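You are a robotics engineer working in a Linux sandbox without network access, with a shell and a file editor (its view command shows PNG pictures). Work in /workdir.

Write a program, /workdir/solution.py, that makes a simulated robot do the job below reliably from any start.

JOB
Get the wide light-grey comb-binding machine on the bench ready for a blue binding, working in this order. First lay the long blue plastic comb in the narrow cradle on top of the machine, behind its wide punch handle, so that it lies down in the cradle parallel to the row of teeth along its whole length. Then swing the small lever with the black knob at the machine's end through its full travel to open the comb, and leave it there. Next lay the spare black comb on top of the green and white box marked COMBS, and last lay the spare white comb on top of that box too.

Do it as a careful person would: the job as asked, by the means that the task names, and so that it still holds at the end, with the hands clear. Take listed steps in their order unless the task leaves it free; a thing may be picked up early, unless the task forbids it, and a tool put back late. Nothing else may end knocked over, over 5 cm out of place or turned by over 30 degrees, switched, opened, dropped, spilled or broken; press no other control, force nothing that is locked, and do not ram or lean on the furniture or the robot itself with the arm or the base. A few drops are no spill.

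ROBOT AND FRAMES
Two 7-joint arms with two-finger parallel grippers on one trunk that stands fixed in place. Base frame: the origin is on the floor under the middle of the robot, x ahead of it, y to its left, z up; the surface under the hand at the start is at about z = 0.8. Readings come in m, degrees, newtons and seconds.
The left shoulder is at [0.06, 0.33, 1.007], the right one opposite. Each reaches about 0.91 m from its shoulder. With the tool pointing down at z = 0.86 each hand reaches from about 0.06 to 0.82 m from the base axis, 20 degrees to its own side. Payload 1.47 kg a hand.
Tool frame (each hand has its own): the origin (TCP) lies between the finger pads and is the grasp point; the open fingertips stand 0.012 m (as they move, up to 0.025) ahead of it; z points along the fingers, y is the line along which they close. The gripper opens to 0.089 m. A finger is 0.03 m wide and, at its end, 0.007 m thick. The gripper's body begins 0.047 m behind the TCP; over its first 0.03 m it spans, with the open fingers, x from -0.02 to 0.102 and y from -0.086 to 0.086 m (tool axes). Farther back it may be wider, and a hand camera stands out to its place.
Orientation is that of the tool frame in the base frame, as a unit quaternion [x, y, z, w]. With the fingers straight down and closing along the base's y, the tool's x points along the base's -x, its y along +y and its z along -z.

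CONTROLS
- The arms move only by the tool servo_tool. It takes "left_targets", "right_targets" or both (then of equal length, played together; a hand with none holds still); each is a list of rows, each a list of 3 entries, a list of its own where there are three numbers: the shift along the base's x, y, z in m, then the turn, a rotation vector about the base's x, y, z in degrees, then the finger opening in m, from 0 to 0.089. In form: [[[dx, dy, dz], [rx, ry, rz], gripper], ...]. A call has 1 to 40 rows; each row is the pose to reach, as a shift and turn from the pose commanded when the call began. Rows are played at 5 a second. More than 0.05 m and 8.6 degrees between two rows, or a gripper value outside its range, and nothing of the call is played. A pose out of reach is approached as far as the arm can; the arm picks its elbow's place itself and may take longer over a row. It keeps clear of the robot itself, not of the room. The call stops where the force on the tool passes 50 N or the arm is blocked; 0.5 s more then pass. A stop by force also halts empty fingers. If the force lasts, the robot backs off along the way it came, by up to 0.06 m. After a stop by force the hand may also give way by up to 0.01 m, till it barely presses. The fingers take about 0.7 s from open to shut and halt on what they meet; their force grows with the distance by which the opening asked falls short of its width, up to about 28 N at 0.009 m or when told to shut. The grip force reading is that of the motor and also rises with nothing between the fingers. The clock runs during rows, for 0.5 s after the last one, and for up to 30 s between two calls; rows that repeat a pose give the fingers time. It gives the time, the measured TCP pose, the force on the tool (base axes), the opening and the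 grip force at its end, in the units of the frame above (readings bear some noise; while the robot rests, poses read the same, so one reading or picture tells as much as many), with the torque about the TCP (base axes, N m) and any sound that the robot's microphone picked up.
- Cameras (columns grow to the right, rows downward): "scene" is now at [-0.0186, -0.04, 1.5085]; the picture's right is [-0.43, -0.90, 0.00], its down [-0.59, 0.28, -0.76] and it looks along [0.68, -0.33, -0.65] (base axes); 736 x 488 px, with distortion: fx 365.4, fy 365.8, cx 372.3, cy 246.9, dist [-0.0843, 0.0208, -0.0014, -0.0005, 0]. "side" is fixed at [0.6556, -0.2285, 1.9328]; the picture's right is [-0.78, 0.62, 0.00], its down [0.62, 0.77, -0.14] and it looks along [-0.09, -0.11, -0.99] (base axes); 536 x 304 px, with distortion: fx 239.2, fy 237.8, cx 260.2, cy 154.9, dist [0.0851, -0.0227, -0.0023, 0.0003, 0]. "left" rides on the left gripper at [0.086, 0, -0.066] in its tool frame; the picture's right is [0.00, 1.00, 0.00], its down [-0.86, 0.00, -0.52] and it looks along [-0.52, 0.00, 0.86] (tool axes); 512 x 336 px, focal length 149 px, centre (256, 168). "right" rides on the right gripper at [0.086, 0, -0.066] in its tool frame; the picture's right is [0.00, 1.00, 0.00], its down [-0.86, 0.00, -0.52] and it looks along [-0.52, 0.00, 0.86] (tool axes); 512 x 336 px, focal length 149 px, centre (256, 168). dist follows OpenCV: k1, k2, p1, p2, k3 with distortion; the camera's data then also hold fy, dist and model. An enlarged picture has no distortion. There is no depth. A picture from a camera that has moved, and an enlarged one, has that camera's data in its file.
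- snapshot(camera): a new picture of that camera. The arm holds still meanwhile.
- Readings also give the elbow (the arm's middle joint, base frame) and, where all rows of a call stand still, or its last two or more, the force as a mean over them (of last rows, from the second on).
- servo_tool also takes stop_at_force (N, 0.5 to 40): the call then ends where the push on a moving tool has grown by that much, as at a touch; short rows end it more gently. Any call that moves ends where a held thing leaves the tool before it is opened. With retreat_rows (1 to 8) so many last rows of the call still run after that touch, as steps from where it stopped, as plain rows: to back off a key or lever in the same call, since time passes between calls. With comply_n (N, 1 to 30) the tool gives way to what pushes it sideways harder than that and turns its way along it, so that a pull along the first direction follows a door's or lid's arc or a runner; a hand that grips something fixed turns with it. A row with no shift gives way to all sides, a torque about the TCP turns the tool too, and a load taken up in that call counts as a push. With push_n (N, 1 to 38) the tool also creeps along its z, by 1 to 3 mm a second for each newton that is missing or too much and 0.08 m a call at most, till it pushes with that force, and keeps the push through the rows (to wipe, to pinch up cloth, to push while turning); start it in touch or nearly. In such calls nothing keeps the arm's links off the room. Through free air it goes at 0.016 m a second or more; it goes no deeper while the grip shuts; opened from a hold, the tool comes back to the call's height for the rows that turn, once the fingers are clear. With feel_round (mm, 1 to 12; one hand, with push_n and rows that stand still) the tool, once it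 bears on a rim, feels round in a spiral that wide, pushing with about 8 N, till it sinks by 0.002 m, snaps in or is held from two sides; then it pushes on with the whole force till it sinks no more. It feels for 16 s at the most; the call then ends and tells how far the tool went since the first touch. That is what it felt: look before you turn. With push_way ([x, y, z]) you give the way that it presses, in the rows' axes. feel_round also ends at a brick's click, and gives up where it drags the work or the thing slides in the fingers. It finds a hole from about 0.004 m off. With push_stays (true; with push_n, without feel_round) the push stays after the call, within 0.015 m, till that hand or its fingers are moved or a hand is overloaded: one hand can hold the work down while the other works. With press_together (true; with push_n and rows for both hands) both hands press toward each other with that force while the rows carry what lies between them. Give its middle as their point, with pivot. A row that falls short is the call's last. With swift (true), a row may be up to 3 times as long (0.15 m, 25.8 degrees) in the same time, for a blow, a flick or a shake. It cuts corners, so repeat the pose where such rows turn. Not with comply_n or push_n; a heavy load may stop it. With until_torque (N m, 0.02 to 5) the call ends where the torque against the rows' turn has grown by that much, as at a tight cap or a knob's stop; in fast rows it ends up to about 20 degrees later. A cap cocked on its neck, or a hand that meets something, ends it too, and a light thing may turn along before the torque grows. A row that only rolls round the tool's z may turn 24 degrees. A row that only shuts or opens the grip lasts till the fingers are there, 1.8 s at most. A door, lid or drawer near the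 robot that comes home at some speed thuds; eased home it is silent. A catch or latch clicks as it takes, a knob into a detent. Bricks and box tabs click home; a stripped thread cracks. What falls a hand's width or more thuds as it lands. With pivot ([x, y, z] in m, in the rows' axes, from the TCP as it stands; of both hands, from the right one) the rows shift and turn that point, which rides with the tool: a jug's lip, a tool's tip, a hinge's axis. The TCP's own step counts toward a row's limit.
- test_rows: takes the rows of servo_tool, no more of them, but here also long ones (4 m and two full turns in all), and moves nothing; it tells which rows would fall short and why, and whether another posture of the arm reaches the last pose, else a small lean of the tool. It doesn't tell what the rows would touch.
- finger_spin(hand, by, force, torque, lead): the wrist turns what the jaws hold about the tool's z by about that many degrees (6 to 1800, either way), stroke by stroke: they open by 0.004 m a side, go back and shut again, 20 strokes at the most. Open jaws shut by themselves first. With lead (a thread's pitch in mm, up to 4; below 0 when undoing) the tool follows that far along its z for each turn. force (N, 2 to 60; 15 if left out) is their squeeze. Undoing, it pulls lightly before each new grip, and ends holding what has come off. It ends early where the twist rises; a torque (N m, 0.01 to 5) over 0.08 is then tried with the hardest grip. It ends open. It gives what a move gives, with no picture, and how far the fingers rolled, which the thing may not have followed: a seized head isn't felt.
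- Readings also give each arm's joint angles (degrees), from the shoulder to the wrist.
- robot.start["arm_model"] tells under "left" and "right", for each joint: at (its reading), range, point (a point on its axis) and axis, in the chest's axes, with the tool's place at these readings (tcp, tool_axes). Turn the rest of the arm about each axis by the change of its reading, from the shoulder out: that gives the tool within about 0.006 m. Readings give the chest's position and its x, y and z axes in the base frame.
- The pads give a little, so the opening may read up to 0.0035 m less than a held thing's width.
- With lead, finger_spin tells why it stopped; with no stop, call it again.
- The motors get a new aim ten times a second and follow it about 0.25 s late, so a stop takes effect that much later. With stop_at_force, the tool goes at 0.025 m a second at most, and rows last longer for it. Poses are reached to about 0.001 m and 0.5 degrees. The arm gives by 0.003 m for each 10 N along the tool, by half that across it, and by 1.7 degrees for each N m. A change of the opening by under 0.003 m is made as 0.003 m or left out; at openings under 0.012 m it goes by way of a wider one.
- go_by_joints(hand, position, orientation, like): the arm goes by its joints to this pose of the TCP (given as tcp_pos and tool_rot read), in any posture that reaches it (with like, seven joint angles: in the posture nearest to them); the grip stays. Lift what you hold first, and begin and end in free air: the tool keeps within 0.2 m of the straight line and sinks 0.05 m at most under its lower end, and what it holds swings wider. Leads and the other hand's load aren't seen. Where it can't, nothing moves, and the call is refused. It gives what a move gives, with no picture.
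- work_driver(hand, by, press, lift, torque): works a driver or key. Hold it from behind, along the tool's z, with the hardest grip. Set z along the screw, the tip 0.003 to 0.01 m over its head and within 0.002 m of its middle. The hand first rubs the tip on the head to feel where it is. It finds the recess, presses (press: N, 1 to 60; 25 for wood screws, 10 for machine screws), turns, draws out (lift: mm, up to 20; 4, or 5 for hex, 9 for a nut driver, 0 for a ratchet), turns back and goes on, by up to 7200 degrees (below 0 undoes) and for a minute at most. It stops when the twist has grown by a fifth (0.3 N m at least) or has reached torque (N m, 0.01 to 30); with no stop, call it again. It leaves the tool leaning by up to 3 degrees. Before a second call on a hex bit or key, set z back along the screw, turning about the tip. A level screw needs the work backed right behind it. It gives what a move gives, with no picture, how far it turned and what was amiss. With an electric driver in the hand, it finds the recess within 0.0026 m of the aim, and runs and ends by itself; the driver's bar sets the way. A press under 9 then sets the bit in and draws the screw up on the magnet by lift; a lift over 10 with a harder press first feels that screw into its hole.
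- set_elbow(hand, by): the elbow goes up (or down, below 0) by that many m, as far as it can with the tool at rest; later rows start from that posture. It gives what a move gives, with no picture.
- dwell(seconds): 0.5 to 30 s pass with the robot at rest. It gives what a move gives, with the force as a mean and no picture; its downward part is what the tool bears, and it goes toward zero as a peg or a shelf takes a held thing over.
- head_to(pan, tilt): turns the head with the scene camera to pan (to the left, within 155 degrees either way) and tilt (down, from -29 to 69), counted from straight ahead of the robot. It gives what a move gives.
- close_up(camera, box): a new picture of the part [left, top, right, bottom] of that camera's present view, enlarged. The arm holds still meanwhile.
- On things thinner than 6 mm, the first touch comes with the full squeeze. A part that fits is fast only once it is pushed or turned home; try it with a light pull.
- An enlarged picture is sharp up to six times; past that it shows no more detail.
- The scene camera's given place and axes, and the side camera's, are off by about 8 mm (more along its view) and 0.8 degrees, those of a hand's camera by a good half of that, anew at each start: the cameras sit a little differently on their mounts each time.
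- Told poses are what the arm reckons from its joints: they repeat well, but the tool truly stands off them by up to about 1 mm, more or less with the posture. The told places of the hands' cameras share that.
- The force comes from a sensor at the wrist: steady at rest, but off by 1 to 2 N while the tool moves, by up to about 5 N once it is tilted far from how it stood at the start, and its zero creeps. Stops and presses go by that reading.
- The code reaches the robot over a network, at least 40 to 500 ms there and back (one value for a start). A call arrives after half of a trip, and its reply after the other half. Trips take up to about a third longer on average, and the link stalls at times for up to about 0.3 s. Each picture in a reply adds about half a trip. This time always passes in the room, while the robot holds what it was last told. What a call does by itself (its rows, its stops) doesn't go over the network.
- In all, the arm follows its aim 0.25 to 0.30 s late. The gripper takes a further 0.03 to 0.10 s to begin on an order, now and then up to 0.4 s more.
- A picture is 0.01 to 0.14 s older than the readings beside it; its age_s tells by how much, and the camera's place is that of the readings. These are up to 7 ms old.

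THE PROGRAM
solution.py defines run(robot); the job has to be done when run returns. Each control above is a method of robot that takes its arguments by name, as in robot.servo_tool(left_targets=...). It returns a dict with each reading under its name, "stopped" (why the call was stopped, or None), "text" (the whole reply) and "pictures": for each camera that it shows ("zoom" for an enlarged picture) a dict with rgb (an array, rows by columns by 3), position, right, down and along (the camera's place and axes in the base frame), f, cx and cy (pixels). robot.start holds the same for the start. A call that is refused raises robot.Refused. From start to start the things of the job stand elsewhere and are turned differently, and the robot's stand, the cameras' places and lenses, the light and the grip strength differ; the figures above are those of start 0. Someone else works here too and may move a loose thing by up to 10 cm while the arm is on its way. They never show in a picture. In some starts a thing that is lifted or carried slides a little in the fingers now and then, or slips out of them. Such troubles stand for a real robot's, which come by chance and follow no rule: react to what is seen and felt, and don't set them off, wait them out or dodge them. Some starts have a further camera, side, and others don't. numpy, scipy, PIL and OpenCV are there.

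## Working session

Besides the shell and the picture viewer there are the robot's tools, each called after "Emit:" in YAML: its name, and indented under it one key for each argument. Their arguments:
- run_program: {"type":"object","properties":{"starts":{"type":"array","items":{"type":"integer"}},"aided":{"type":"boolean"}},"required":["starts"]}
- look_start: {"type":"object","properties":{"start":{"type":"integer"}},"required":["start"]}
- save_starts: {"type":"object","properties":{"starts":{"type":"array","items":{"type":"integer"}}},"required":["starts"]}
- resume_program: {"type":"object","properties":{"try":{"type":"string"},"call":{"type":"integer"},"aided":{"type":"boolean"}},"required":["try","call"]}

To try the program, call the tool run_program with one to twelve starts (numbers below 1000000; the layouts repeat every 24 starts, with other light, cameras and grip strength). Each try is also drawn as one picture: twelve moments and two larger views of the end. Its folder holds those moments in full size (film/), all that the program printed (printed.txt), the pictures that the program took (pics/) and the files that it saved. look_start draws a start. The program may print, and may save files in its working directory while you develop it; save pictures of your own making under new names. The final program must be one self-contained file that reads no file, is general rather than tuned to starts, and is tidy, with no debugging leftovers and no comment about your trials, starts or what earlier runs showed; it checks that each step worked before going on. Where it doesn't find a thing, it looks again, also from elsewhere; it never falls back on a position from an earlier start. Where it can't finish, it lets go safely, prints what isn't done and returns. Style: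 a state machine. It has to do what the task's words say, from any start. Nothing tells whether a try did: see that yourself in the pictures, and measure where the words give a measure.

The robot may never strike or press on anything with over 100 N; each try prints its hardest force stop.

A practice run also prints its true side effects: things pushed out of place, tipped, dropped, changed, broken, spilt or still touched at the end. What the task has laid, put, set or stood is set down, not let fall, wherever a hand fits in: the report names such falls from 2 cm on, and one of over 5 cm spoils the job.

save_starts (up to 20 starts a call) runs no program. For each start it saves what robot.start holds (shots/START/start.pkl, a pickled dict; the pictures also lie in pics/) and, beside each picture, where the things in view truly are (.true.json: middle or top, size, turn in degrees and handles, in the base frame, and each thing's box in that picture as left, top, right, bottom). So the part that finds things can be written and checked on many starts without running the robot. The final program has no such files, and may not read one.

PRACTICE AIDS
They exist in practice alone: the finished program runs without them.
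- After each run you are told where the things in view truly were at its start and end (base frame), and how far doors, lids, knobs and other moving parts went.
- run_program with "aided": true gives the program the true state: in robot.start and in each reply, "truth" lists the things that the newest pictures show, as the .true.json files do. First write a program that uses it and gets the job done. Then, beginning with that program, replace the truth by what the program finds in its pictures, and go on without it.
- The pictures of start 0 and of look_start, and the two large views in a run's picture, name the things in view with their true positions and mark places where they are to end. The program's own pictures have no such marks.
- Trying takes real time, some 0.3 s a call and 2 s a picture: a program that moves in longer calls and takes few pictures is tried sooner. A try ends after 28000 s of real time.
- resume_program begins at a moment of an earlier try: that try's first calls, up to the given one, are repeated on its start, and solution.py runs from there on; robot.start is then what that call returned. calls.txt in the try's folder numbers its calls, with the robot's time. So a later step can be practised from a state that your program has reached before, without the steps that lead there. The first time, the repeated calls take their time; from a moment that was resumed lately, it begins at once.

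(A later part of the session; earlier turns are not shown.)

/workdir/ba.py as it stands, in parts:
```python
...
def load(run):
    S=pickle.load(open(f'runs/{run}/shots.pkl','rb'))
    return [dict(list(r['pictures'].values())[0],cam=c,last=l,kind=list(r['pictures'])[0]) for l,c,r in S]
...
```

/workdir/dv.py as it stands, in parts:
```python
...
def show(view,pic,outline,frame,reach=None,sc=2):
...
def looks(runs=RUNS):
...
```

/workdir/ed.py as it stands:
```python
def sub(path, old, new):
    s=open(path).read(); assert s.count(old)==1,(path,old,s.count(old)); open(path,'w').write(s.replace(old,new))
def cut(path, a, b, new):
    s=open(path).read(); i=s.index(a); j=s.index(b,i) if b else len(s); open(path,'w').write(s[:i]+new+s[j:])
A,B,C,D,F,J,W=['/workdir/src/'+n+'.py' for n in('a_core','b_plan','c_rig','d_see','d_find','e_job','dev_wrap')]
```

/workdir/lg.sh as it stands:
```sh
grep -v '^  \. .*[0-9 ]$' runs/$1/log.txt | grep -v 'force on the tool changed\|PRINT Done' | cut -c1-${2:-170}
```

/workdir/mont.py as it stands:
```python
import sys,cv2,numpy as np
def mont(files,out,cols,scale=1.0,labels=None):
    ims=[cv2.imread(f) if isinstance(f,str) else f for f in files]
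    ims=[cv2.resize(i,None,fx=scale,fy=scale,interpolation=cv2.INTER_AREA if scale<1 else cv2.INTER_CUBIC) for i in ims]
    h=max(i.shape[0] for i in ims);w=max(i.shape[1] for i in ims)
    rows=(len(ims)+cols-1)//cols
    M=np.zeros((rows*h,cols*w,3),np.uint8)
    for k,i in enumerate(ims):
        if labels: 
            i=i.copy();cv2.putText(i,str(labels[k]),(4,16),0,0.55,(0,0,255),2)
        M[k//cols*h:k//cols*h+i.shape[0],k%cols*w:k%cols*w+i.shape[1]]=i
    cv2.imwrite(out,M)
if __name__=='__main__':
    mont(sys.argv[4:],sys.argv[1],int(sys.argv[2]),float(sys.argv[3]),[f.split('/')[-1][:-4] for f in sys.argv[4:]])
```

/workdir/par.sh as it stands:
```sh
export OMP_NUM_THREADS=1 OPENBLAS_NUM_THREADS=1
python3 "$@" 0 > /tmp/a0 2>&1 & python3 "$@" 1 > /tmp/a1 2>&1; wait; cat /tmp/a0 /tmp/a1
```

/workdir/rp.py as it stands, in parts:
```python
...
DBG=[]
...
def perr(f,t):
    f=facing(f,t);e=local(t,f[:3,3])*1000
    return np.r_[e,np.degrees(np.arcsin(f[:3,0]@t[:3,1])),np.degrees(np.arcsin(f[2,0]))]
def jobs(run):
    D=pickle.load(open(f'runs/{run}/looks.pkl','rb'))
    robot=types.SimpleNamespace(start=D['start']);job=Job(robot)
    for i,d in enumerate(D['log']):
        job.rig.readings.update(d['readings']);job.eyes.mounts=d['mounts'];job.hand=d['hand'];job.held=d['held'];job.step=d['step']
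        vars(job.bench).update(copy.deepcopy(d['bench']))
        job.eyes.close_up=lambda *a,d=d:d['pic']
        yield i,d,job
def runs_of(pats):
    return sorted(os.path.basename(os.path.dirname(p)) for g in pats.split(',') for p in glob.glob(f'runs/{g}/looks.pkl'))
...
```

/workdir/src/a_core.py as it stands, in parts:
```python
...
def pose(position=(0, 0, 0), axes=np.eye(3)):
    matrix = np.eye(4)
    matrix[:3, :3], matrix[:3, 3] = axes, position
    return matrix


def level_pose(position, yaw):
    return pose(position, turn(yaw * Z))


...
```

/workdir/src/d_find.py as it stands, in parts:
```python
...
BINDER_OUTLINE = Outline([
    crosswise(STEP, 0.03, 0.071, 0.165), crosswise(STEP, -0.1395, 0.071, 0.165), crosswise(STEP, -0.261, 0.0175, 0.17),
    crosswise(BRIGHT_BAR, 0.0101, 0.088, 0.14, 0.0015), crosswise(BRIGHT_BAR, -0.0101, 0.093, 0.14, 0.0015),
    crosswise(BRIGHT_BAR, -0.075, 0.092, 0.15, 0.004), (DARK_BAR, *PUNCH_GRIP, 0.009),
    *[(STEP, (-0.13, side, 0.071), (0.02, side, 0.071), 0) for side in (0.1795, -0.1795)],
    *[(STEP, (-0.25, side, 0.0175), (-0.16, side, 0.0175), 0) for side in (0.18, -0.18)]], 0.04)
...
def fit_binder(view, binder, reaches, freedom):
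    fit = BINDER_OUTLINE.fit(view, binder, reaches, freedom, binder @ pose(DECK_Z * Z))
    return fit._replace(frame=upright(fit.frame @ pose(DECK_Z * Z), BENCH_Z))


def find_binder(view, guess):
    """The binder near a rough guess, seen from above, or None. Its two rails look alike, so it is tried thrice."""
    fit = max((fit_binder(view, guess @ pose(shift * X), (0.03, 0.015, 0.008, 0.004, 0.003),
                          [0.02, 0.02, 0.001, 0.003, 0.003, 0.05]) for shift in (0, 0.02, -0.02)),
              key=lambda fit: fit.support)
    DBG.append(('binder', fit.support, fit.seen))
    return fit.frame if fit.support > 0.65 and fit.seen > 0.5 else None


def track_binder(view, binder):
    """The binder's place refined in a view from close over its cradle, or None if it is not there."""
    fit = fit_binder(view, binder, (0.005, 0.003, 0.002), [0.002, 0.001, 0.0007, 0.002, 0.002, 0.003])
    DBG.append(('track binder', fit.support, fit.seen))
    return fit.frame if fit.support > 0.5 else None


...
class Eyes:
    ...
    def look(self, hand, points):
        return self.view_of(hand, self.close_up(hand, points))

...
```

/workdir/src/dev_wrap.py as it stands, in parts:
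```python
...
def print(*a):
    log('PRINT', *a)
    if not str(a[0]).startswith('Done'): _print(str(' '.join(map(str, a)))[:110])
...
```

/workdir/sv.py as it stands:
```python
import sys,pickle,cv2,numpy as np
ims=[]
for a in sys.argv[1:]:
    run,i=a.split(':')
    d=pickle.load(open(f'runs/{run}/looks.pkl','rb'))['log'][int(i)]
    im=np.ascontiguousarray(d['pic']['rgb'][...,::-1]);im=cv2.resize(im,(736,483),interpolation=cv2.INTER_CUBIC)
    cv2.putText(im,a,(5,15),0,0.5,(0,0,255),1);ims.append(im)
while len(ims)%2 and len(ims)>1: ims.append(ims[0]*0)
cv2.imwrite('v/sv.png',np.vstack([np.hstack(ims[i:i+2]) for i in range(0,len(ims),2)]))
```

Emit:
run_program:
  starts: [0,15,17,9,7,22]
  aided: true

```text
start 0: the program ran to its end; ended at 340 s after 163 calls; force stops 0; side effects: none; picture: runs/015_start0/film.png
truly, at the start (base frame, m): binding comb middle [0.375, -0.375, 0.806], turned 45.0 degrees; comb cradle top [0.601, -0.601, 0.875], turned -135.0 degrees; comb opening lever middle [0.461, -0.727, 0.928], turned to 0.0 degrees (shut 0.0, open 70.0); binding comb middle [0.679, -0.339, 0.806], turned -45.0 degrees; comb box middle [0.731, -0.077, 0.83], turned -144.0 degrees; binding comb middle [0.707, -0.311, 0.806], turned -45.0 degrees; comb binder lever middle [0.489, -0.488, 1.011], turned to -0.0 degrees (shut 0.0, open 55.0)
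truly, at the end (base frame, m): binding comb middle [0.613, -0.588, 0.881], turned 44.0 degrees; comb cradle top [0.601, -0.601, 0.875], turned -135.0 degrees; comb opening lever middle [0.418, -0.683, 0.898], turned to 51.9 degrees (shut 0.0, open 70.0); binding comb middle [0.679, -0.339, 0.806], turned -45.0 degrees; comb box middle [0.731, -0.077, 0.83], turned -144.0 degrees; binding comb middle [0.707, -0.311, 0.806], turned -45.0 degrees
truly, parts that move: comb opening lever turns from 0 (shut) to 70 (open) degrees: 0 at the start, 0 to 52.2 on the way, 51.9 at the end; comb binder lever turns from 0 (shut) to 55 (open) degrees: -0 at the start, -0 to 16.4 on the way, -0 at the end; check writer lever turns from 0 (shut) to 55 (open) degrees: -0 at the start, -0 to -0 on the way, -0 at the end; time stamp print bar slides from 0 (shut) to 2 (open) mm: -0 at the start, -0 to -0 on the way, -0 at the end; bench window right crank turns from 0 (shut) to 1440 (open) degrees: 0 at the start, 0 to 0 on the way, 0 at the end
swing_lever: the fingers did not get round the knob
swing_lever: the fingers did not get round the knob
swing_lever: the fingers did not get round the knob
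swing_lever: the fingers did not get round the knob
swing_lever: the fingers did not get round the knob
swing_lever: the fingers did not get round the knob
swing_lever: the fingers did not get round the knob
swing_lever: the fingers did not get round the knob
swing_lever: the fingers did not get round the knob
swing_lever: the fingers did not get round the knob
swing_lever: the fingers did not get round the knob
Not done: swinging the lever through its travel
Not done: laying the black comb on the box
Not done: laying the white comb on the box

start 15: the program ran to its end; ended at 484 s after 143 calls; force stops 0; side effects: none; picture: runs/015_start15/film.png
truly, at the start (base frame, m): binding comb middle [0.3, -0.53, 0.806], turned 0.0 degrees; comb cradle top [0.3, -0.85, 0.875], turned 180.0 degrees; comb opening lever middle [0.112, -0.84, 0.928], turned to 0.0 degrees (shut 0.0, open 70.0); binding comb middle [0.54, -0.72, 0.806], turned -90.0 degrees; comb box middle [0.672, -0.691, 0.83], turned 90.0 degrees; binding comb middle [0.58, -0.72, 0.806], turned -90.0 degrees; comb binder lever middle [0.3, -0.691, 1.011], turned to -0.0 degrees (shut 0.0, open 55.0); ink pad middle [-0.02, -0.786, 0.808], turned -180.0 degrees; time stamp print bar middle [-0.07, -1.036, 0.952], slid to -0.0 (shut 0.0, open 0.002); comb binder middle [0.3, -0.735, 0.846], turned 180.0 degrees; rubber stamp middle [-0.15, -0.776, 0.839], turned 180.0 degrees; time stamp machine middle [-0.07, -1.001, 0.875], turned 180.0 degrees
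truly, at the end (base frame, m): binding comb middle [0.3, -0.53, 0.806], turned 0.0 degrees; comb cradle top [0.3, -0.85, 0.875], turned 180.0 degrees; comb opening lever middle [0.112, -0.84, 0.928], turned to 0.0 degrees (shut 0.0, open 70.0); binding comb middle [0.54, -0.72, 0.806], turned -90.0 degrees; comb box middle [0.672, -0.691, 0.83], turned 90.0 degrees; binding comb middle [0.58, -0.72, 0.806], turned -90.0 degrees
truly, parts that move: comb opening lever turns from 0 (shut) to 70 (open) degrees: 0 at the start, 0 to 0 on the way, 0 at the end; comb binder lever turns from 0 (shut) to 55 (open) degrees: -0 at the start, -0 to -0 on the way, -0 at the end; time stamp print bar slides from 0 (shut) to 2 (open) mm: -0 at the start, -0 to -0 on the way, -0 at the end; sharpener crank turns from 0 (shut) to 360 (open) degrees: 0 at the start, 0 to 0 on the way, 0 at the end; bench window right crank turns from 0 (shut) to 1440 (open) degrees: 0 at the start, 0 to 0 on the way, 0 at the end; check writer lever turns from 0 (shut) to 55 (open) degrees: -0 at the start, -0 to -0 on the way, -0 at the end; check writer ones slider slides from 0 (shut) to 108 (open) mm: 0 at the start, 0 to 0 on the way, 0 at the end; check writer tens slider slides from 0 (shut) to 108 (open) mm: 0 at the start, 0 to 0 on the way, 0 at the end
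Not done: laying the blue comb in the cradle
Not done: swinging the lever through its travel
Not done: laying the black comb on the box
Not done: laying the white comb on the box

start 17: the program ran to its end; ended at 367 s after 192 calls; force stops 0; side effects: none; picture: runs/015_start17/film.png
truly, at the start (base frame, m): binding comb middle [0.28, 0.05, 0.806], turned 90.0 degrees; comb cradle top [0.6, 0.05, 0.875], turned -90.0 degrees; comb opening lever middle [0.59, -0.138, 0.928], turned to 0.0 degrees (shut 0.0, open 70.0); binding comb middle [0.47, 0.29, 0.806], turned 0.0 degrees; comb box middle [0.442, 0.414, 0.83], turned 2.0 degrees; binding comb middle [0.47, 0.33, 0.806], turned 0.0 degrees; comb binder lever middle [0.441, 0.05, 1.011], turned to -0.0 degrees (shut 0.0, open 55.0); comb binder middle [0.485, 0.05, 0.846], turned -90.0 degrees; ink pad middle [0.536, -0.27, 0.808], turned -90.0 degrees
truly, at the end (base frame, m): binding comb middle [0.599, 0.05, 0.881], turned 90.0 degrees; comb cradle top [0.6, 0.05, 0.875], turned -90.0 degrees; comb opening lever middle [0.517, -0.138, 0.877], turned to 70.0 degrees (shut 0.0, open 70.0); binding comb middle [0.439, 0.431, 0.866], turned 3.0 degrees; comb box middle [0.442, 0.414, 0.83], turned 2.0 degrees; binding comb middle [0.435, 0.393, 0.866], turned 3.0 degrees
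truly, parts that move: comb opening lever turns from 0 (shut) to 70 (open) degrees: 0 at the start, 0 to 70 on the way, 70 at the end; comb binder lever turns from 0 (shut) to 55 (open) degrees: -0 at the start, -0 to -0 on the way, -0 at the end; time stamp print bar slides from 0 (shut) to 2 (open) mm: -0 at the start, -0 to -0 on the way, -0 at the end; sharpener crank turns from 0 (shut) to 360 (open) degrees: 0 at the start, 0 to 0 on the way, 0 at the end; check writer lever turns from 0 (shut) to 55 (open) degrees: -0 at the start, -0 to -0 on the way, -0 at the end; bench window right crank turns from 0 (shut) to 1440 (open) degrees: 0 at the start, 0 to 0 on the way, 0 at the end; seal embosser lever turns from 0 (shut) to 55 (open) degrees: -0 at the start, -0 to -0 on the way, -0 at the end

start 9: the program ran to its end; ended at 382 s after 210 calls; force stops 0; side effects: none; picture: runs/015_start9/film.png
truly, at the start (base frame, m): binding comb middle [0.33, 0.2, 0.806], turned 90.0 degrees; comb cradle top [0.65, 0.2, 0.875], turned -90.0 degrees; comb opening lever middle [0.64, 0.012, 0.928], turned to 0.0 degrees (shut 0.0, open 70.0); binding comb middle [0.52, 0.44, 0.806], turned 0.0 degrees; comb box middle [0.496, 0.563, 0.83], turned 1.0 degrees; binding comb middle [0.52, 0.48, 0.806], turned 0.0 degrees; comb binder lever middle [0.491, 0.2, 1.011], turned to -0.0 degrees (shut 0.0, open 55.0)
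truly, at the end (base frame, m): binding comb middle [0.649, 0.199, 0.881], turned 90.0 degrees; comb cradle top [0.65, 0.2, 0.875], turned -90.0 degrees; comb opening lever middle [0.567, 0.012, 0.877], turned to 70.0 degrees (shut 0.0, open 70.0); binding comb middle [0.499, 0.584, 0.866], turned 1.0 degrees; comb box middle [0.496, 0.563, 0.83], turned 1.0 degrees; binding comb middle [0.511, 0.543, 0.866], turned -179.0 degrees
truly, parts that move: comb opening lever turns from 0 (shut) to 70 (open) degrees: 0 at the start, 0 to 70 on the way, 70 at the end; comb binder lever turns from 0 (shut) to 55 (open) degrees: -0 at the start, -0 to -0 on the way, -0 at the end; sharpener crank turns from 0 (shut) to 360 (open) degrees: 0 at the start, 0 to 0 on the way, 0 at the end; check writer lever turns from 0 (shut) to 55 (open) degrees: -0 at the start, -0 to -0 on the way, -0 at the end; time stamp print bar slides from 0 (shut) to 2 (open) mm: -0 at the start, -0 to -0 on the way, -0 at the end; bench window right crank turns from 0 (shut) to 1440 (open) degrees: 0 at the start, 0 to 0 on the way, 0 at the end; seal embosser lever turns from 0 (shut) to 55 (open) degrees: -0 at the start, -0 to -0 on the way, -0 at the end

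start 7: the program ran to its end; ended at 314 s after 176 calls; force stops 0; side effects: none; picture: runs/015_start7/film.png
truly, at the start (base frame, m): binding comb middle [0.33, 0.4, 0.806], turned 90.0 degrees; comb cradle top [0.65, 0.4, 0.875], turned -90.0 degrees; comb opening lever middle [0.64, 0.212, 0.928], turned to 0.0 degrees (shut 0.0, open 70.0); binding comb middle [0.52, 0.64, 0.806], turned 0.0 degrees; comb box middle [0.465, 0.793, 0.83], turned 3.0 degrees; binding comb middle [0.52, 0.68, 0.806], turned 0.0 degrees; comb binder lever middle [0.491, 0.4, 1.011], turned to -0.0 degrees (shut 0.0, open 55.0); rubber stamp middle [0.576, -0.05, 0.839], turned -90.0 degrees; ink pad middle [0.586, 0.08, 0.808], turned -90.0 degrees
truly, at the end (base frame, m): binding comb middle [0.65, 0.399, 0.881], turned 90.0 degrees; comb cradle top [0.65, 0.4, 0.875], turned -90.0 degrees; comb opening lever middle [0.567, 0.212, 0.877], turned to 70.0 degrees (shut 0.0, open 70.0); binding comb middle [0.466, 0.815, 0.866], turned 3.0 degrees; comb box middle [0.465, 0.793, 0.83], turned 3.0 degrees; binding comb middle [0.468, 0.774, 0.866], turned 3.0 degrees
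truly, parts that move: comb opening lever turns from 0 (shut) to 70 (open) degrees: 0 at the start, 0 to 70 on the way, 70 at the end; comb binder lever turns from 0 (shut) to 55 (open) degrees: -0 at the start, -0 to -0 on the way, -0 at the end; sharpener crank turns from 0 (shut) to 360 (open) degrees: 0 at the start, 0 to 0 on the way, 0 at the end; check writer lever turns from 0 (shut) to 55 (open) degrees: -0 at the start, -0 to -0 on the way, -0 at the end; time stamp print bar slides from 0 (shut) to 2 (open) mm: -0 at the start, -0 to -0 on the way, -0 at the end; bench window right crank turns from 0 (shut) to 1440 (open) degrees: 0 at the start, 0 to 0 on the way, 0 at the end

start 22: the program ran to its end; ended at 466 s after 242 calls; force stops 0; side effects: none; picture: runs/015_start22/film.png
truly, at the start (base frame, m): binding comb middle [0.28, -0.05, 0.806], turned 90.0 degrees; comb cradle top [0.6, -0.05, 0.875], turned -90.0 degrees; comb opening lever middle [0.59, -0.238, 0.928], turned to 0.0 degrees (shut 0.0, open 70.0); binding comb middle [0.47, 0.19, 0.806], turned 0.0 degrees; comb box middle [0.448, 0.339, 0.83], turned -174.0 degrees; binding comb middle [0.47, 0.23, 0.806], turned 0.0 degrees; comb binder lever middle [0.441, -0.05, 1.011], turned to -0.0 degrees (shut 0.0, open 55.0); comb binder middle [0.485, -0.05, 0.846], turned -90.0 degrees; ink pad middle [0.536, -0.37, 0.808], turned -90.0 degrees
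truly, at the end (base frame, m): binding comb middle [0.599, -0.051, 0.881], turned -90.0 degrees; comb cradle top [0.6, -0.05, 0.875], turned -90.0 degrees; comb opening lever middle [0.517, -0.238, 0.877], turned to 70.0 degrees (shut 0.0, open 70.0); binding comb middle [0.454, 0.317, 0.866], turned 6.0 degrees; comb box middle [0.448, 0.339, 0.83], turned -174.0 degrees; binding comb middle [0.449, 0.363, 0.866], turned 6.0 degrees
truly, parts that move: comb opening lever turns from 0 (shut) to 70 (open) degrees: 0 at the start, 0 to 70 on the way, 70 at the end; comb binder lever turns from 0 (shut) to 55 (open) degrees: -0 at the start, -0 to -0 on the way, -0 at the end; check writer lever turns from 0 (shut) to 55 (open) degrees: -0 at the start, -0 to -0 on the way, -0 at the end; sharpener crank turns from 0 (shut) to 360 (open) degrees: 0 at the start, 0 to 0 on the way, 0 at the end; time stamp print bar slides from 0 (shut) to 2 (open) mm: -0 at the start, -0 to -0 on the way, -0 at the end; seal embosser lever turns from 0 (shut) to 55 (open) degrees: -0 at the start, -0 to -0 on the way, -0 at the end; bench window left lock lever turns from 0 (shut) to 140 (open) degrees: -0 at the start, -0 to -0 on the way, -0 at the end; bench window right lock lever turns from 0 (shut) to 140 (open) degrees: -0 at the start, -0 to -0 on the way, -0 at the end
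take: the black comb is not in the fingers
```

```bash
cd /workdir && sh lg.sh 015_start0 190 | head -50; echo =====; sh lg.sh 015_start15 190 | head -24; python3 sm.py 015_start17,015_start9,015_start7,015_start22
```

```text
STATE survey None 0 
  spot_binder #1 [18.3, 20.0, 0.0, 0.2, 0.0] mount[1.0,1.0] mount[1.0,1.0] votes[0.07,0.11,0.81,1.08,1.11,0.89]
STATE measure_binder None 0 
  find_binder #2 [-1.5, 18.4, 0.0, 0.0, 0.0] binder[0.72,1.0]
STATE find_things blue 28 
  find_box #3 [2.7, 0.5, 0.0, -0.2, 0.0] box[0.94,1.0,0.93]
  find_comb #3 ('blue', None) comb[0.3,0.39,0.89,-0.0] comb[0.3,0.4,0.94,-0.0]
  find_comb #3 ('white', [-0.5, -1.2, 0.0, 0.1, 0.0]) comb[0.66,0.96,1.1,0.3] comb[0.63,0.96,0.94,-0.25]
  find_comb #3 ('black', [0.1, -2.9, 0.0, -0.1, 0.0]) comb[0.71,0.96,0.96,0.3]
  find_comb #4 ('blue', [-2.8, -1.4, 0.0, -0.1, 0.0]) comb[0.61,0.97,0.24,0.0]
STATE locate blue 49 
  find_comb #5 ('blue', [-2.6, -1.4, 0.0, -0.2, 0.0]) comb[0.67,0.95,0.59,-0.0] comb[0.47,0.92,0.42,-0.0]
  find_comb #6 ('black', None) comb[0.32,0.45,0.93,-0.24] comb[0.3,0.45,0.97,-0.18] comb[0.28,0.44,0.78,0.16]
STATE approach blue 57 
  plan_grasp #6 ('right', 0.0, 0.0, [0.0, 0.0]) 
  track_comb #7 [-0.6, -0.8, 0.0, 0.5, 0.0] track[0.53,0.68,0.24,0.24] wave[0.75]
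STATE take blue 70 
  feel -2.9
  track_comb #8 [0.2, -1.1, 0.0, 0.6, 0.0] track[0.23,0.32,0.0,0.06] wave[0.87]
STATE carry blue 89 
STATE aim blue 99 
  track_binder #9 [-1.8, 18.5, 0.0, 0.0, 0.0] wave[0.96] track binder[0.79,0.39]
STATE lay blue 99 
  feel -2.5
STATE locate blue 115 
   TRUE blue off [ -1.   0. -87.] tilt 0
  find_comb #10 ('blue', [-4.0, -1.1, 0.0, 0.2, 0.0]) comb[0.77,0.95,1.08,0.0] comb[0.29,0.72,0.84,0.0]
  find_comb #11 ('white', [-2.7, -0.8, 0.0, -0.3, 0.0]) comb[0.56,0.89,1.07,0.52]
  find_comb #12 ('black', [-2.2, -5.4, 0.0, 1.0, 0.0]) comb[0.55,0.89,0.77,0.07] comb[0.26,0.87,0.57,-0.04]
STATE swing_lever lever 125 
  find_lever #13 (np.float64(0.0), 0) lever[1.17]
  find_lever #14 (58.5, 52) lever[1.14]
STATE swing_lever lever 158 
  find_lever #15 (56.0, 52) lever[1.56]
PRINT swing_lever: the fingers did not get round the knob
STATE recover lever 168 
STATE swing_lever lever 174 
  find_lever #16 (56.0, 52) lever[1.57]
PRINT swing_lever: the fingers did not get round the knob
STATE recover lever 183 
STATE swing_lever lever 190 
  find_lever #17 (56.0, 52) lever[1.59]
PRINT swing_lever: the fingers did not get round the knob
STATE recover lever 199 
STATE swing_lever lever 205 
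  find_lever #18 (56.0, 52) lever[1.6]
PRINT swing_lever: the fingers did not get round the knob
STATE recover lever 214 
STATE swing_lever lever 221 
  find_lever #19 (56.0, 52) lever[1.56]
=====
STATE survey None 0 
  spot_binder #1 None mount[1.0,1.0] mount[0.96,1.0] votes[0.01,0.19,0.19,0.23,0.27,0.47]
STATE look_around None 0 
  spot_binder #4 [-18.7, 698.0, 0.0, 81.2, 0.0] votes[0.51,0.5,0.69,0.23,0.29,0.47]
STATE measure_binder None 25 
  find_binder #5 None binder[0.34,1.0]
STATE look_around None 65 
  spot_binder #8 [319.9, 491.5, 0.0, -12.9, 0.0] votes[0.63,0.54,0.64,0.54,0.56,0.55]
STATE measure_binder None 78 
  find_binder #9 None binder[0.41,0.97]
STATE look_around None 112 
  spot_binder #12 None votes[0.39,0.43,0.44,0.38,0.44,0.38]
STATE look_around None 133 
  spot_binder #15 None votes[0.11,0.14,0.1,0.34,0.31,0.3]
STATE look_around None 173 
  spot_binder #18 None votes[0.04,0.09,0.07,0.08,0.15,0.21]
STATE look_around None 209 
  spot_binder #21 None votes[0.01,0.02,0.1,0.02,0.05,0.07]
STATE look_around None 244 
  spot_binder #24 None votes[0.04,0.0,0.0,0.07,0.07,0.08]
STATE look_around None 279 
  spot_binder #27 None votes[0.0,0.0,0.35,0.1,0.11,0.09]
STATE look_around None 314 
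  spot_binder #30 None votes[0.0,0.0,0.17,0.07,0.1,0.07]
== 015_start17 surv meas find BLUE swin COMB COMB revi fini
  find_comb #3 ('blue', [0.7, -10.1, 0.0, 0.5, 0.0]) comb[0.37,0.64,0.47,0.0] comb[0.35,0.65,0.3,-0.0]
  find_comb #5 ('black', [-9.3, -3.1, 0.0, 3.6, 0.0]) comb[0.28,0.6,0.32,1.04] comb[0.42,0.91,0.71,-0.1] comb[0.28,0.82,0.27,-1.37]
  find_box #15 [-0.9, -4.2, 0.0, 1.3, 0.0] box[1.0,1.0,0.9]
  find_box #22 [4.5, 0.5, 0.0, 0.9, 0.0] box[0.99,0.93,0.93]
  find_comb #23 ('white', [14.6, -0.6, 0.0, 0.4, 0.0]) comb[0.6,0.96,1.07,0.17]
  find_comb #24 ('white', [12.3, -1.3, 0.0, 1.5, 0.0]) comb[0.63,0.92,1.02,0.74]
  find_box #25 [3.3, -0.4, 0.0, 1.3, 0.0] box[0.96,0.87,0.95]
  track_comb #28 [12.0, -3.7, 0.0, 2.0, 0.0] track[0.4,0.64,0.24,0.36] wave[0.91]
  track_comb #29 [13.2, -3.7, 0.0, 0.5, 0.0] track[0.31,0.5,1.19,0.36] wave[0.89]
END 367 cpu 85
== 015_start22 surv look_around meas find BLUE swin loca appr take ! reco COMB COMB revi fini
  spot_binder #1 None mount[1.0,1.0] mount[0.95,1.0] votes[0.55,0.53,0.26,0.17,0.2,0.47]
  find_comb #8 ('black', [-1.7, -1.2, 0.0, 3.0, 0.0]) comb[0.47,0.89,0.74,-0.05] comb[0.29,0.6,0.37,0.89] comb[0.25,0.92,0.22,0.21]
  track_comb #10 [0.5, -4.3, 0.0, 0.4, 0.0] track[0.23,0.32,2.15,0.12] wave[0.95]
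  . 275.9 servo l [0.431, 0.1917, 0.8936] F [-0.8, -0.3, -0.4] w 0.0  stopped in row 4 (left hand): the held thing left the tool; the commanded pose i
PRINT take: the black comb is not in the fingers
  find_box #41 [-1.0, -4.8, 0.0, -0.5, 0.0] box[0.99,0.87,0.88]
END 466 cpu 118
== 015_start7 surv meas find BLUE swin COMB COMB revi fini
  track_comb #8 [0.3, -4.1, 0.0, -0.1, 0.0] track[0.27,0.37,0.24,0.3] wave[0.4]
END 314 cpu 84
== 015_start9 surv meas find BLUE swin COMB loca appr make COMB revi fini
  find_box #26 [1.0, -4.2, 0.0, -0.1, 0.0] box[0.99,0.93,0.94]
  plan_grasp #28 None
  track_comb #34 [11.2, 1.7, 0.0, -0.5, 0.0] track[0.42,0.63,0.24,0.12] wave[1.03]
  track_comb #35 [12.7, 0.3, 0.0, 2.1, 0.0] track[0.29,0.5,0.95,0.77] wave[0.92]
  find_box #38 [1.7, -4.1, 0.0, -0.2, 0.0] box[0.99,0.9,0.94] box[0.53,0.87,0.57]
END 382 cpu 101
```

```bash
cd /workdir && python3 sv.py 015_start15:2 015_start15:3 015_start15:4 015_start0:2; python3 - <<'E'
import pickle,glob
for s in range(24):
    d=pickle.load(open(f'shots/{s}/start.pkl','rb'));print(s,d['head pan, tilt'],'side' in d['pictures'],end=' | ')
E
```

```text
0 [-25.6, 40.7] True | 1 [17.2, 49.4] True | 2 [26.9, 56.3] True | 3 [24.3, 52.2] True | 4 [21.1, 56.0] True | 5 [25.0, 66.5] True | 6 [17.5, 58.9] True | 7 [39.2, 46.6] True | 8 [34.1, 50.7] True | 9 [21.8, 59.3] True | 10 [23.1, 63.9] True | 11 [45.6, 57.4] True | 12 [10.0, 56.8] True | 13 [-27.4, 43.2] True | 14 [30.7, 54.7] True | 15 [-54.4, 38.2] True | 16 [31.1, 53.0] True | 17 [11.7, 56.6] True | 18 [-59.3, 43.5] True | 19 [18.4, 58.0] True | 20 [22.7, 53.4] True | 21 [28.8, 51.8] True | 22 [20.6, 53.8] True | 23 [42.8, 58.9] True | 
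```

View /workdir/v/sv.png

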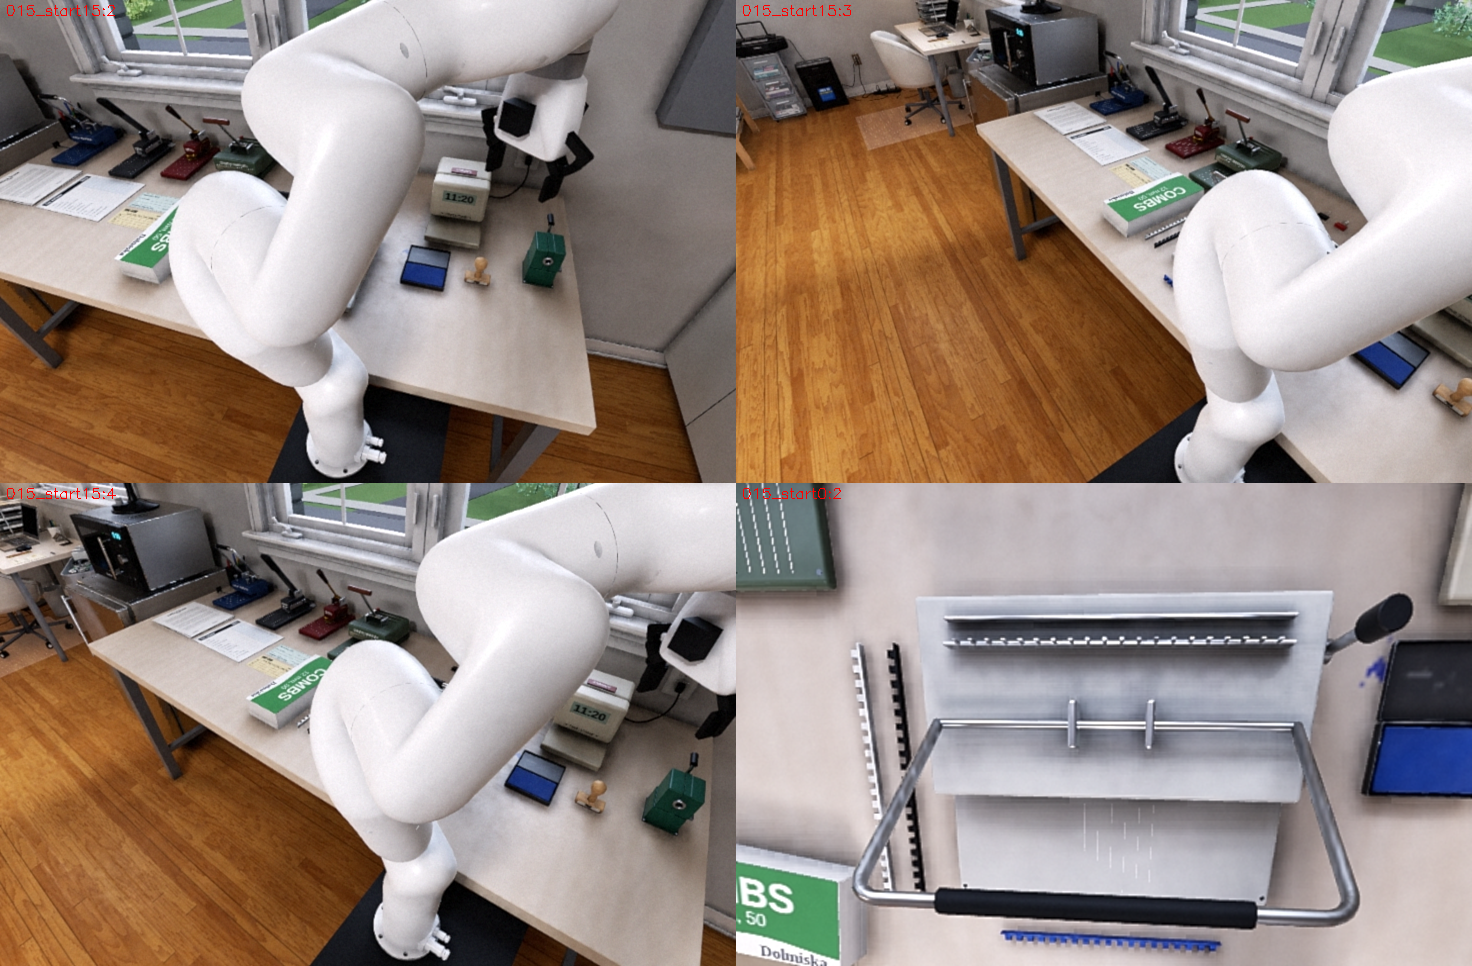

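```bash
cd /workdir && cat > t_bin2.py <<'E'
from rp import *
import dv
rng=np.random.default_rng(0)
def cases():
    for run in runs_of('01[4-9]_*,02*'):
        for i,d,job in jobs(run):
            if d['state']=='measure_binder' and run!='015_start15': yield run,job.look(None),d['true']['binder']
    for run,i,d,v,b in dv.looks():
        if d['tag']=='binder' and i==0: yield run,v,d['true']['binder']
for k,(run,v,T) in enumerate(cases()):
    if k%2!=int(sys.argv[-1]): continue
    res=[]
    for t in range(6):
        g=T@level_pose([*rng.uniform(-0.035,0.035,2),0],rng.uniform(-0.04,0.04));DBG.clear()
        f=find_binder(v,g);res.append((DBG[-1][1],None if f is None else np.abs(perr(f,T)[:2]).max()))
    wrong=max(fit_binder(v,T@pose(s),(0.004,0.003),[0.001,0.001,0.001,0.003,0.003,0.01]).support for s in (0.02*X,-0.02*X,0.018*Y,-0.018*Y,0.01*Y,-0.01*Y))
    print(run,'wrong %.2f'%wrong,' '.join('%.2f/%s'%(s,'-' if e is None else '%.0f'%e) for s,e in res))
E
python3 - <<'E'
from ed import *
cut(F,"def find_binder(","def track_binder",'''def find_binder(view, guess):
    """The binder near a rough guess, seen from above, or None. Its edges look alike, so several starts are tried."""
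    fit = max((fit_binder(view, guess @ pose((*shift, 0)), (0.03, 0.015, 0.008, 0.004, 0.003),
                          [0.02, 0.02, 0.001, 0.003, 0.003, 0.05])
               for shift in itertools.product((0, 0.02, -0.02), repeat=2)), key=lambda fit: fit.support)
    DBG.append(('binder', fit.support, fit.seen))
    return fit.frame if fit.support > 0.78 and fit.seen > 0.5 else None


''')
E
time sh par.sh t_bin2.py; python3 sv.py 015_start17:23 015_start17:28 015_start9:34 015_start9:35
```

```text
014_start10 wrong 0.68 0.74/- 0.69/- 0.72/- 0.72/- 0.72/- 0.71/-
014_start18 wrong 0.84 0.95/0 0.95/0 0.95/0 0.95/0 0.95/0 0.95/0
015_start0 wrong 0.72 0.86/2 0.81/2 0.81/2 0.81/2 0.81/2 0.81/2
015_start22 wrong 0.84 0.92/0 0.92/0 0.92/0 0.92/0 0.92/0 0.92/0
015_start9 wrong 0.86 0.96/4 0.96/4 0.96/4 0.96/4 0.96/4 0.96/4
012_start2 wrong 0.84 0.93/2 0.93/2 0.93/2 0.93/2 0.93/2 0.93/2
012_start5 wrong 0.83 0.94/1 0.94/1 0.94/1 0.94/1 0.94/1 0.94/1
012_start12 wrong 0.82 0.93/1 0.93/1 0.93/1 0.93/1 0.93/1 0.93/1
012_start14 wrong 0.85 0.93/2 0.93/2 0.93/2 0.93/2 0.93/2 0.93/3
012_start18 wrong 0.84 0.95/1 0.95/1 0.95/1 0.95/1 0.95/1 0.95/1
014_start13 wrong 0.82 0.91/2 0.91/2 0.91/2 0.91/2 0.91/2 0.91/2
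014_start8 wrong 0.81 0.92/2 0.92/2 0.92/2 0.92/2 0.92/2 0.92/2
015_start17 wrong 0.80 0.91/1 0.91/1 0.91/1 0.91/1 0.91/1 0.91/1
015_start7 wrong 0.84 0.94/2 0.95/2 0.95/2 0.95/2 0.85/22 0.95/2
012_start1 wrong 0.82 0.92/2 0.92/2 0.92/2 0.92/2 0.92/2 0.92/2
012_start4 wrong 0.79 0.79/29 0.87/2 0.87/2 0.87/2 0.87/2 0.87/2
012_start7 wrong 0.83 0.94/2 0.94/2 0.94/2 0.94/2 0.94/2 0.94/2
012_start13 wrong 0.82 0.95/2 0.95/2 0.95/2 0.95/2 0.95/2 0.95/2
012_start17 wrong 0.82 0.91/2 0.92/2 0.92/2 0.92/2 0.92/2 0.92/2
real	3m53.924s
user	7m11.475s
sys	0m1.186s
```

View /workdir/v/sv.png

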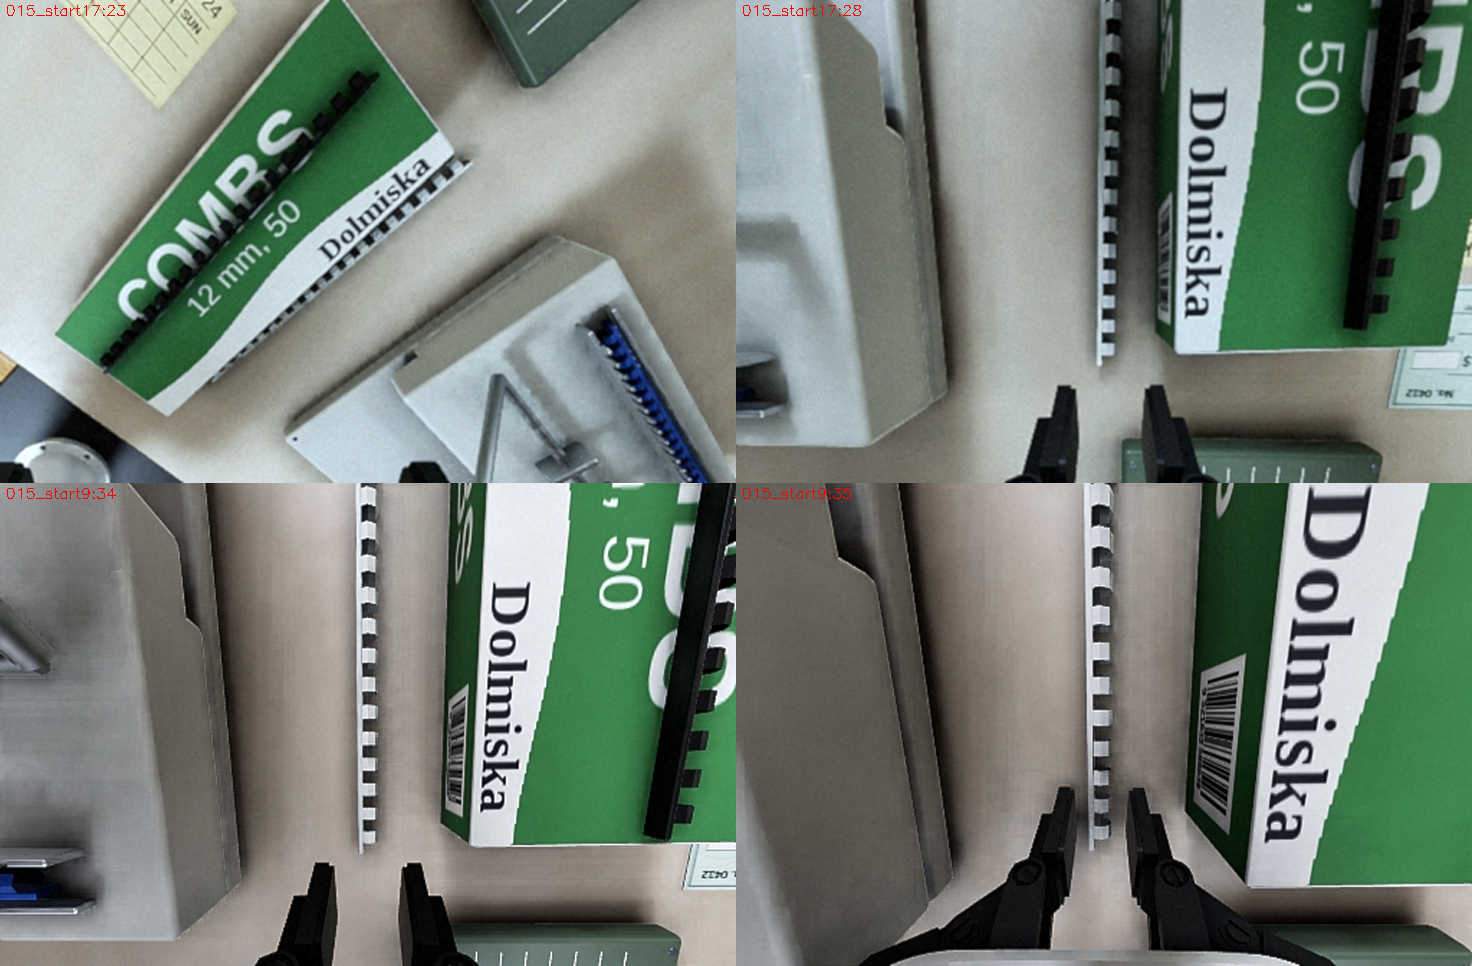

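```bash
cd /workdir && cat > t_bin3.py <<'E'
from rp import *
import dv
ims=[]
for run in ['014_start10','015_start0']:
    for i,d,job in jobs(run):
        if d['state']=='measure_binder':
            v=job.look(None);T=d['true']['binder'];f=fit_binder(v,T,(0.004,0.003),[0.002,0.002,0.001,0.003,0.003,0.01])
            ims.append(dv.show(v,d['pic'],BINDER_OUTLINE,f.frame,0.003,1.6));print(f.support)
cv2.imwrite('v/sv.png',np.hstack(ims))
E
python3 t_bin3.py
```

```text
0.7234187771984185
0.8094600173373065
```

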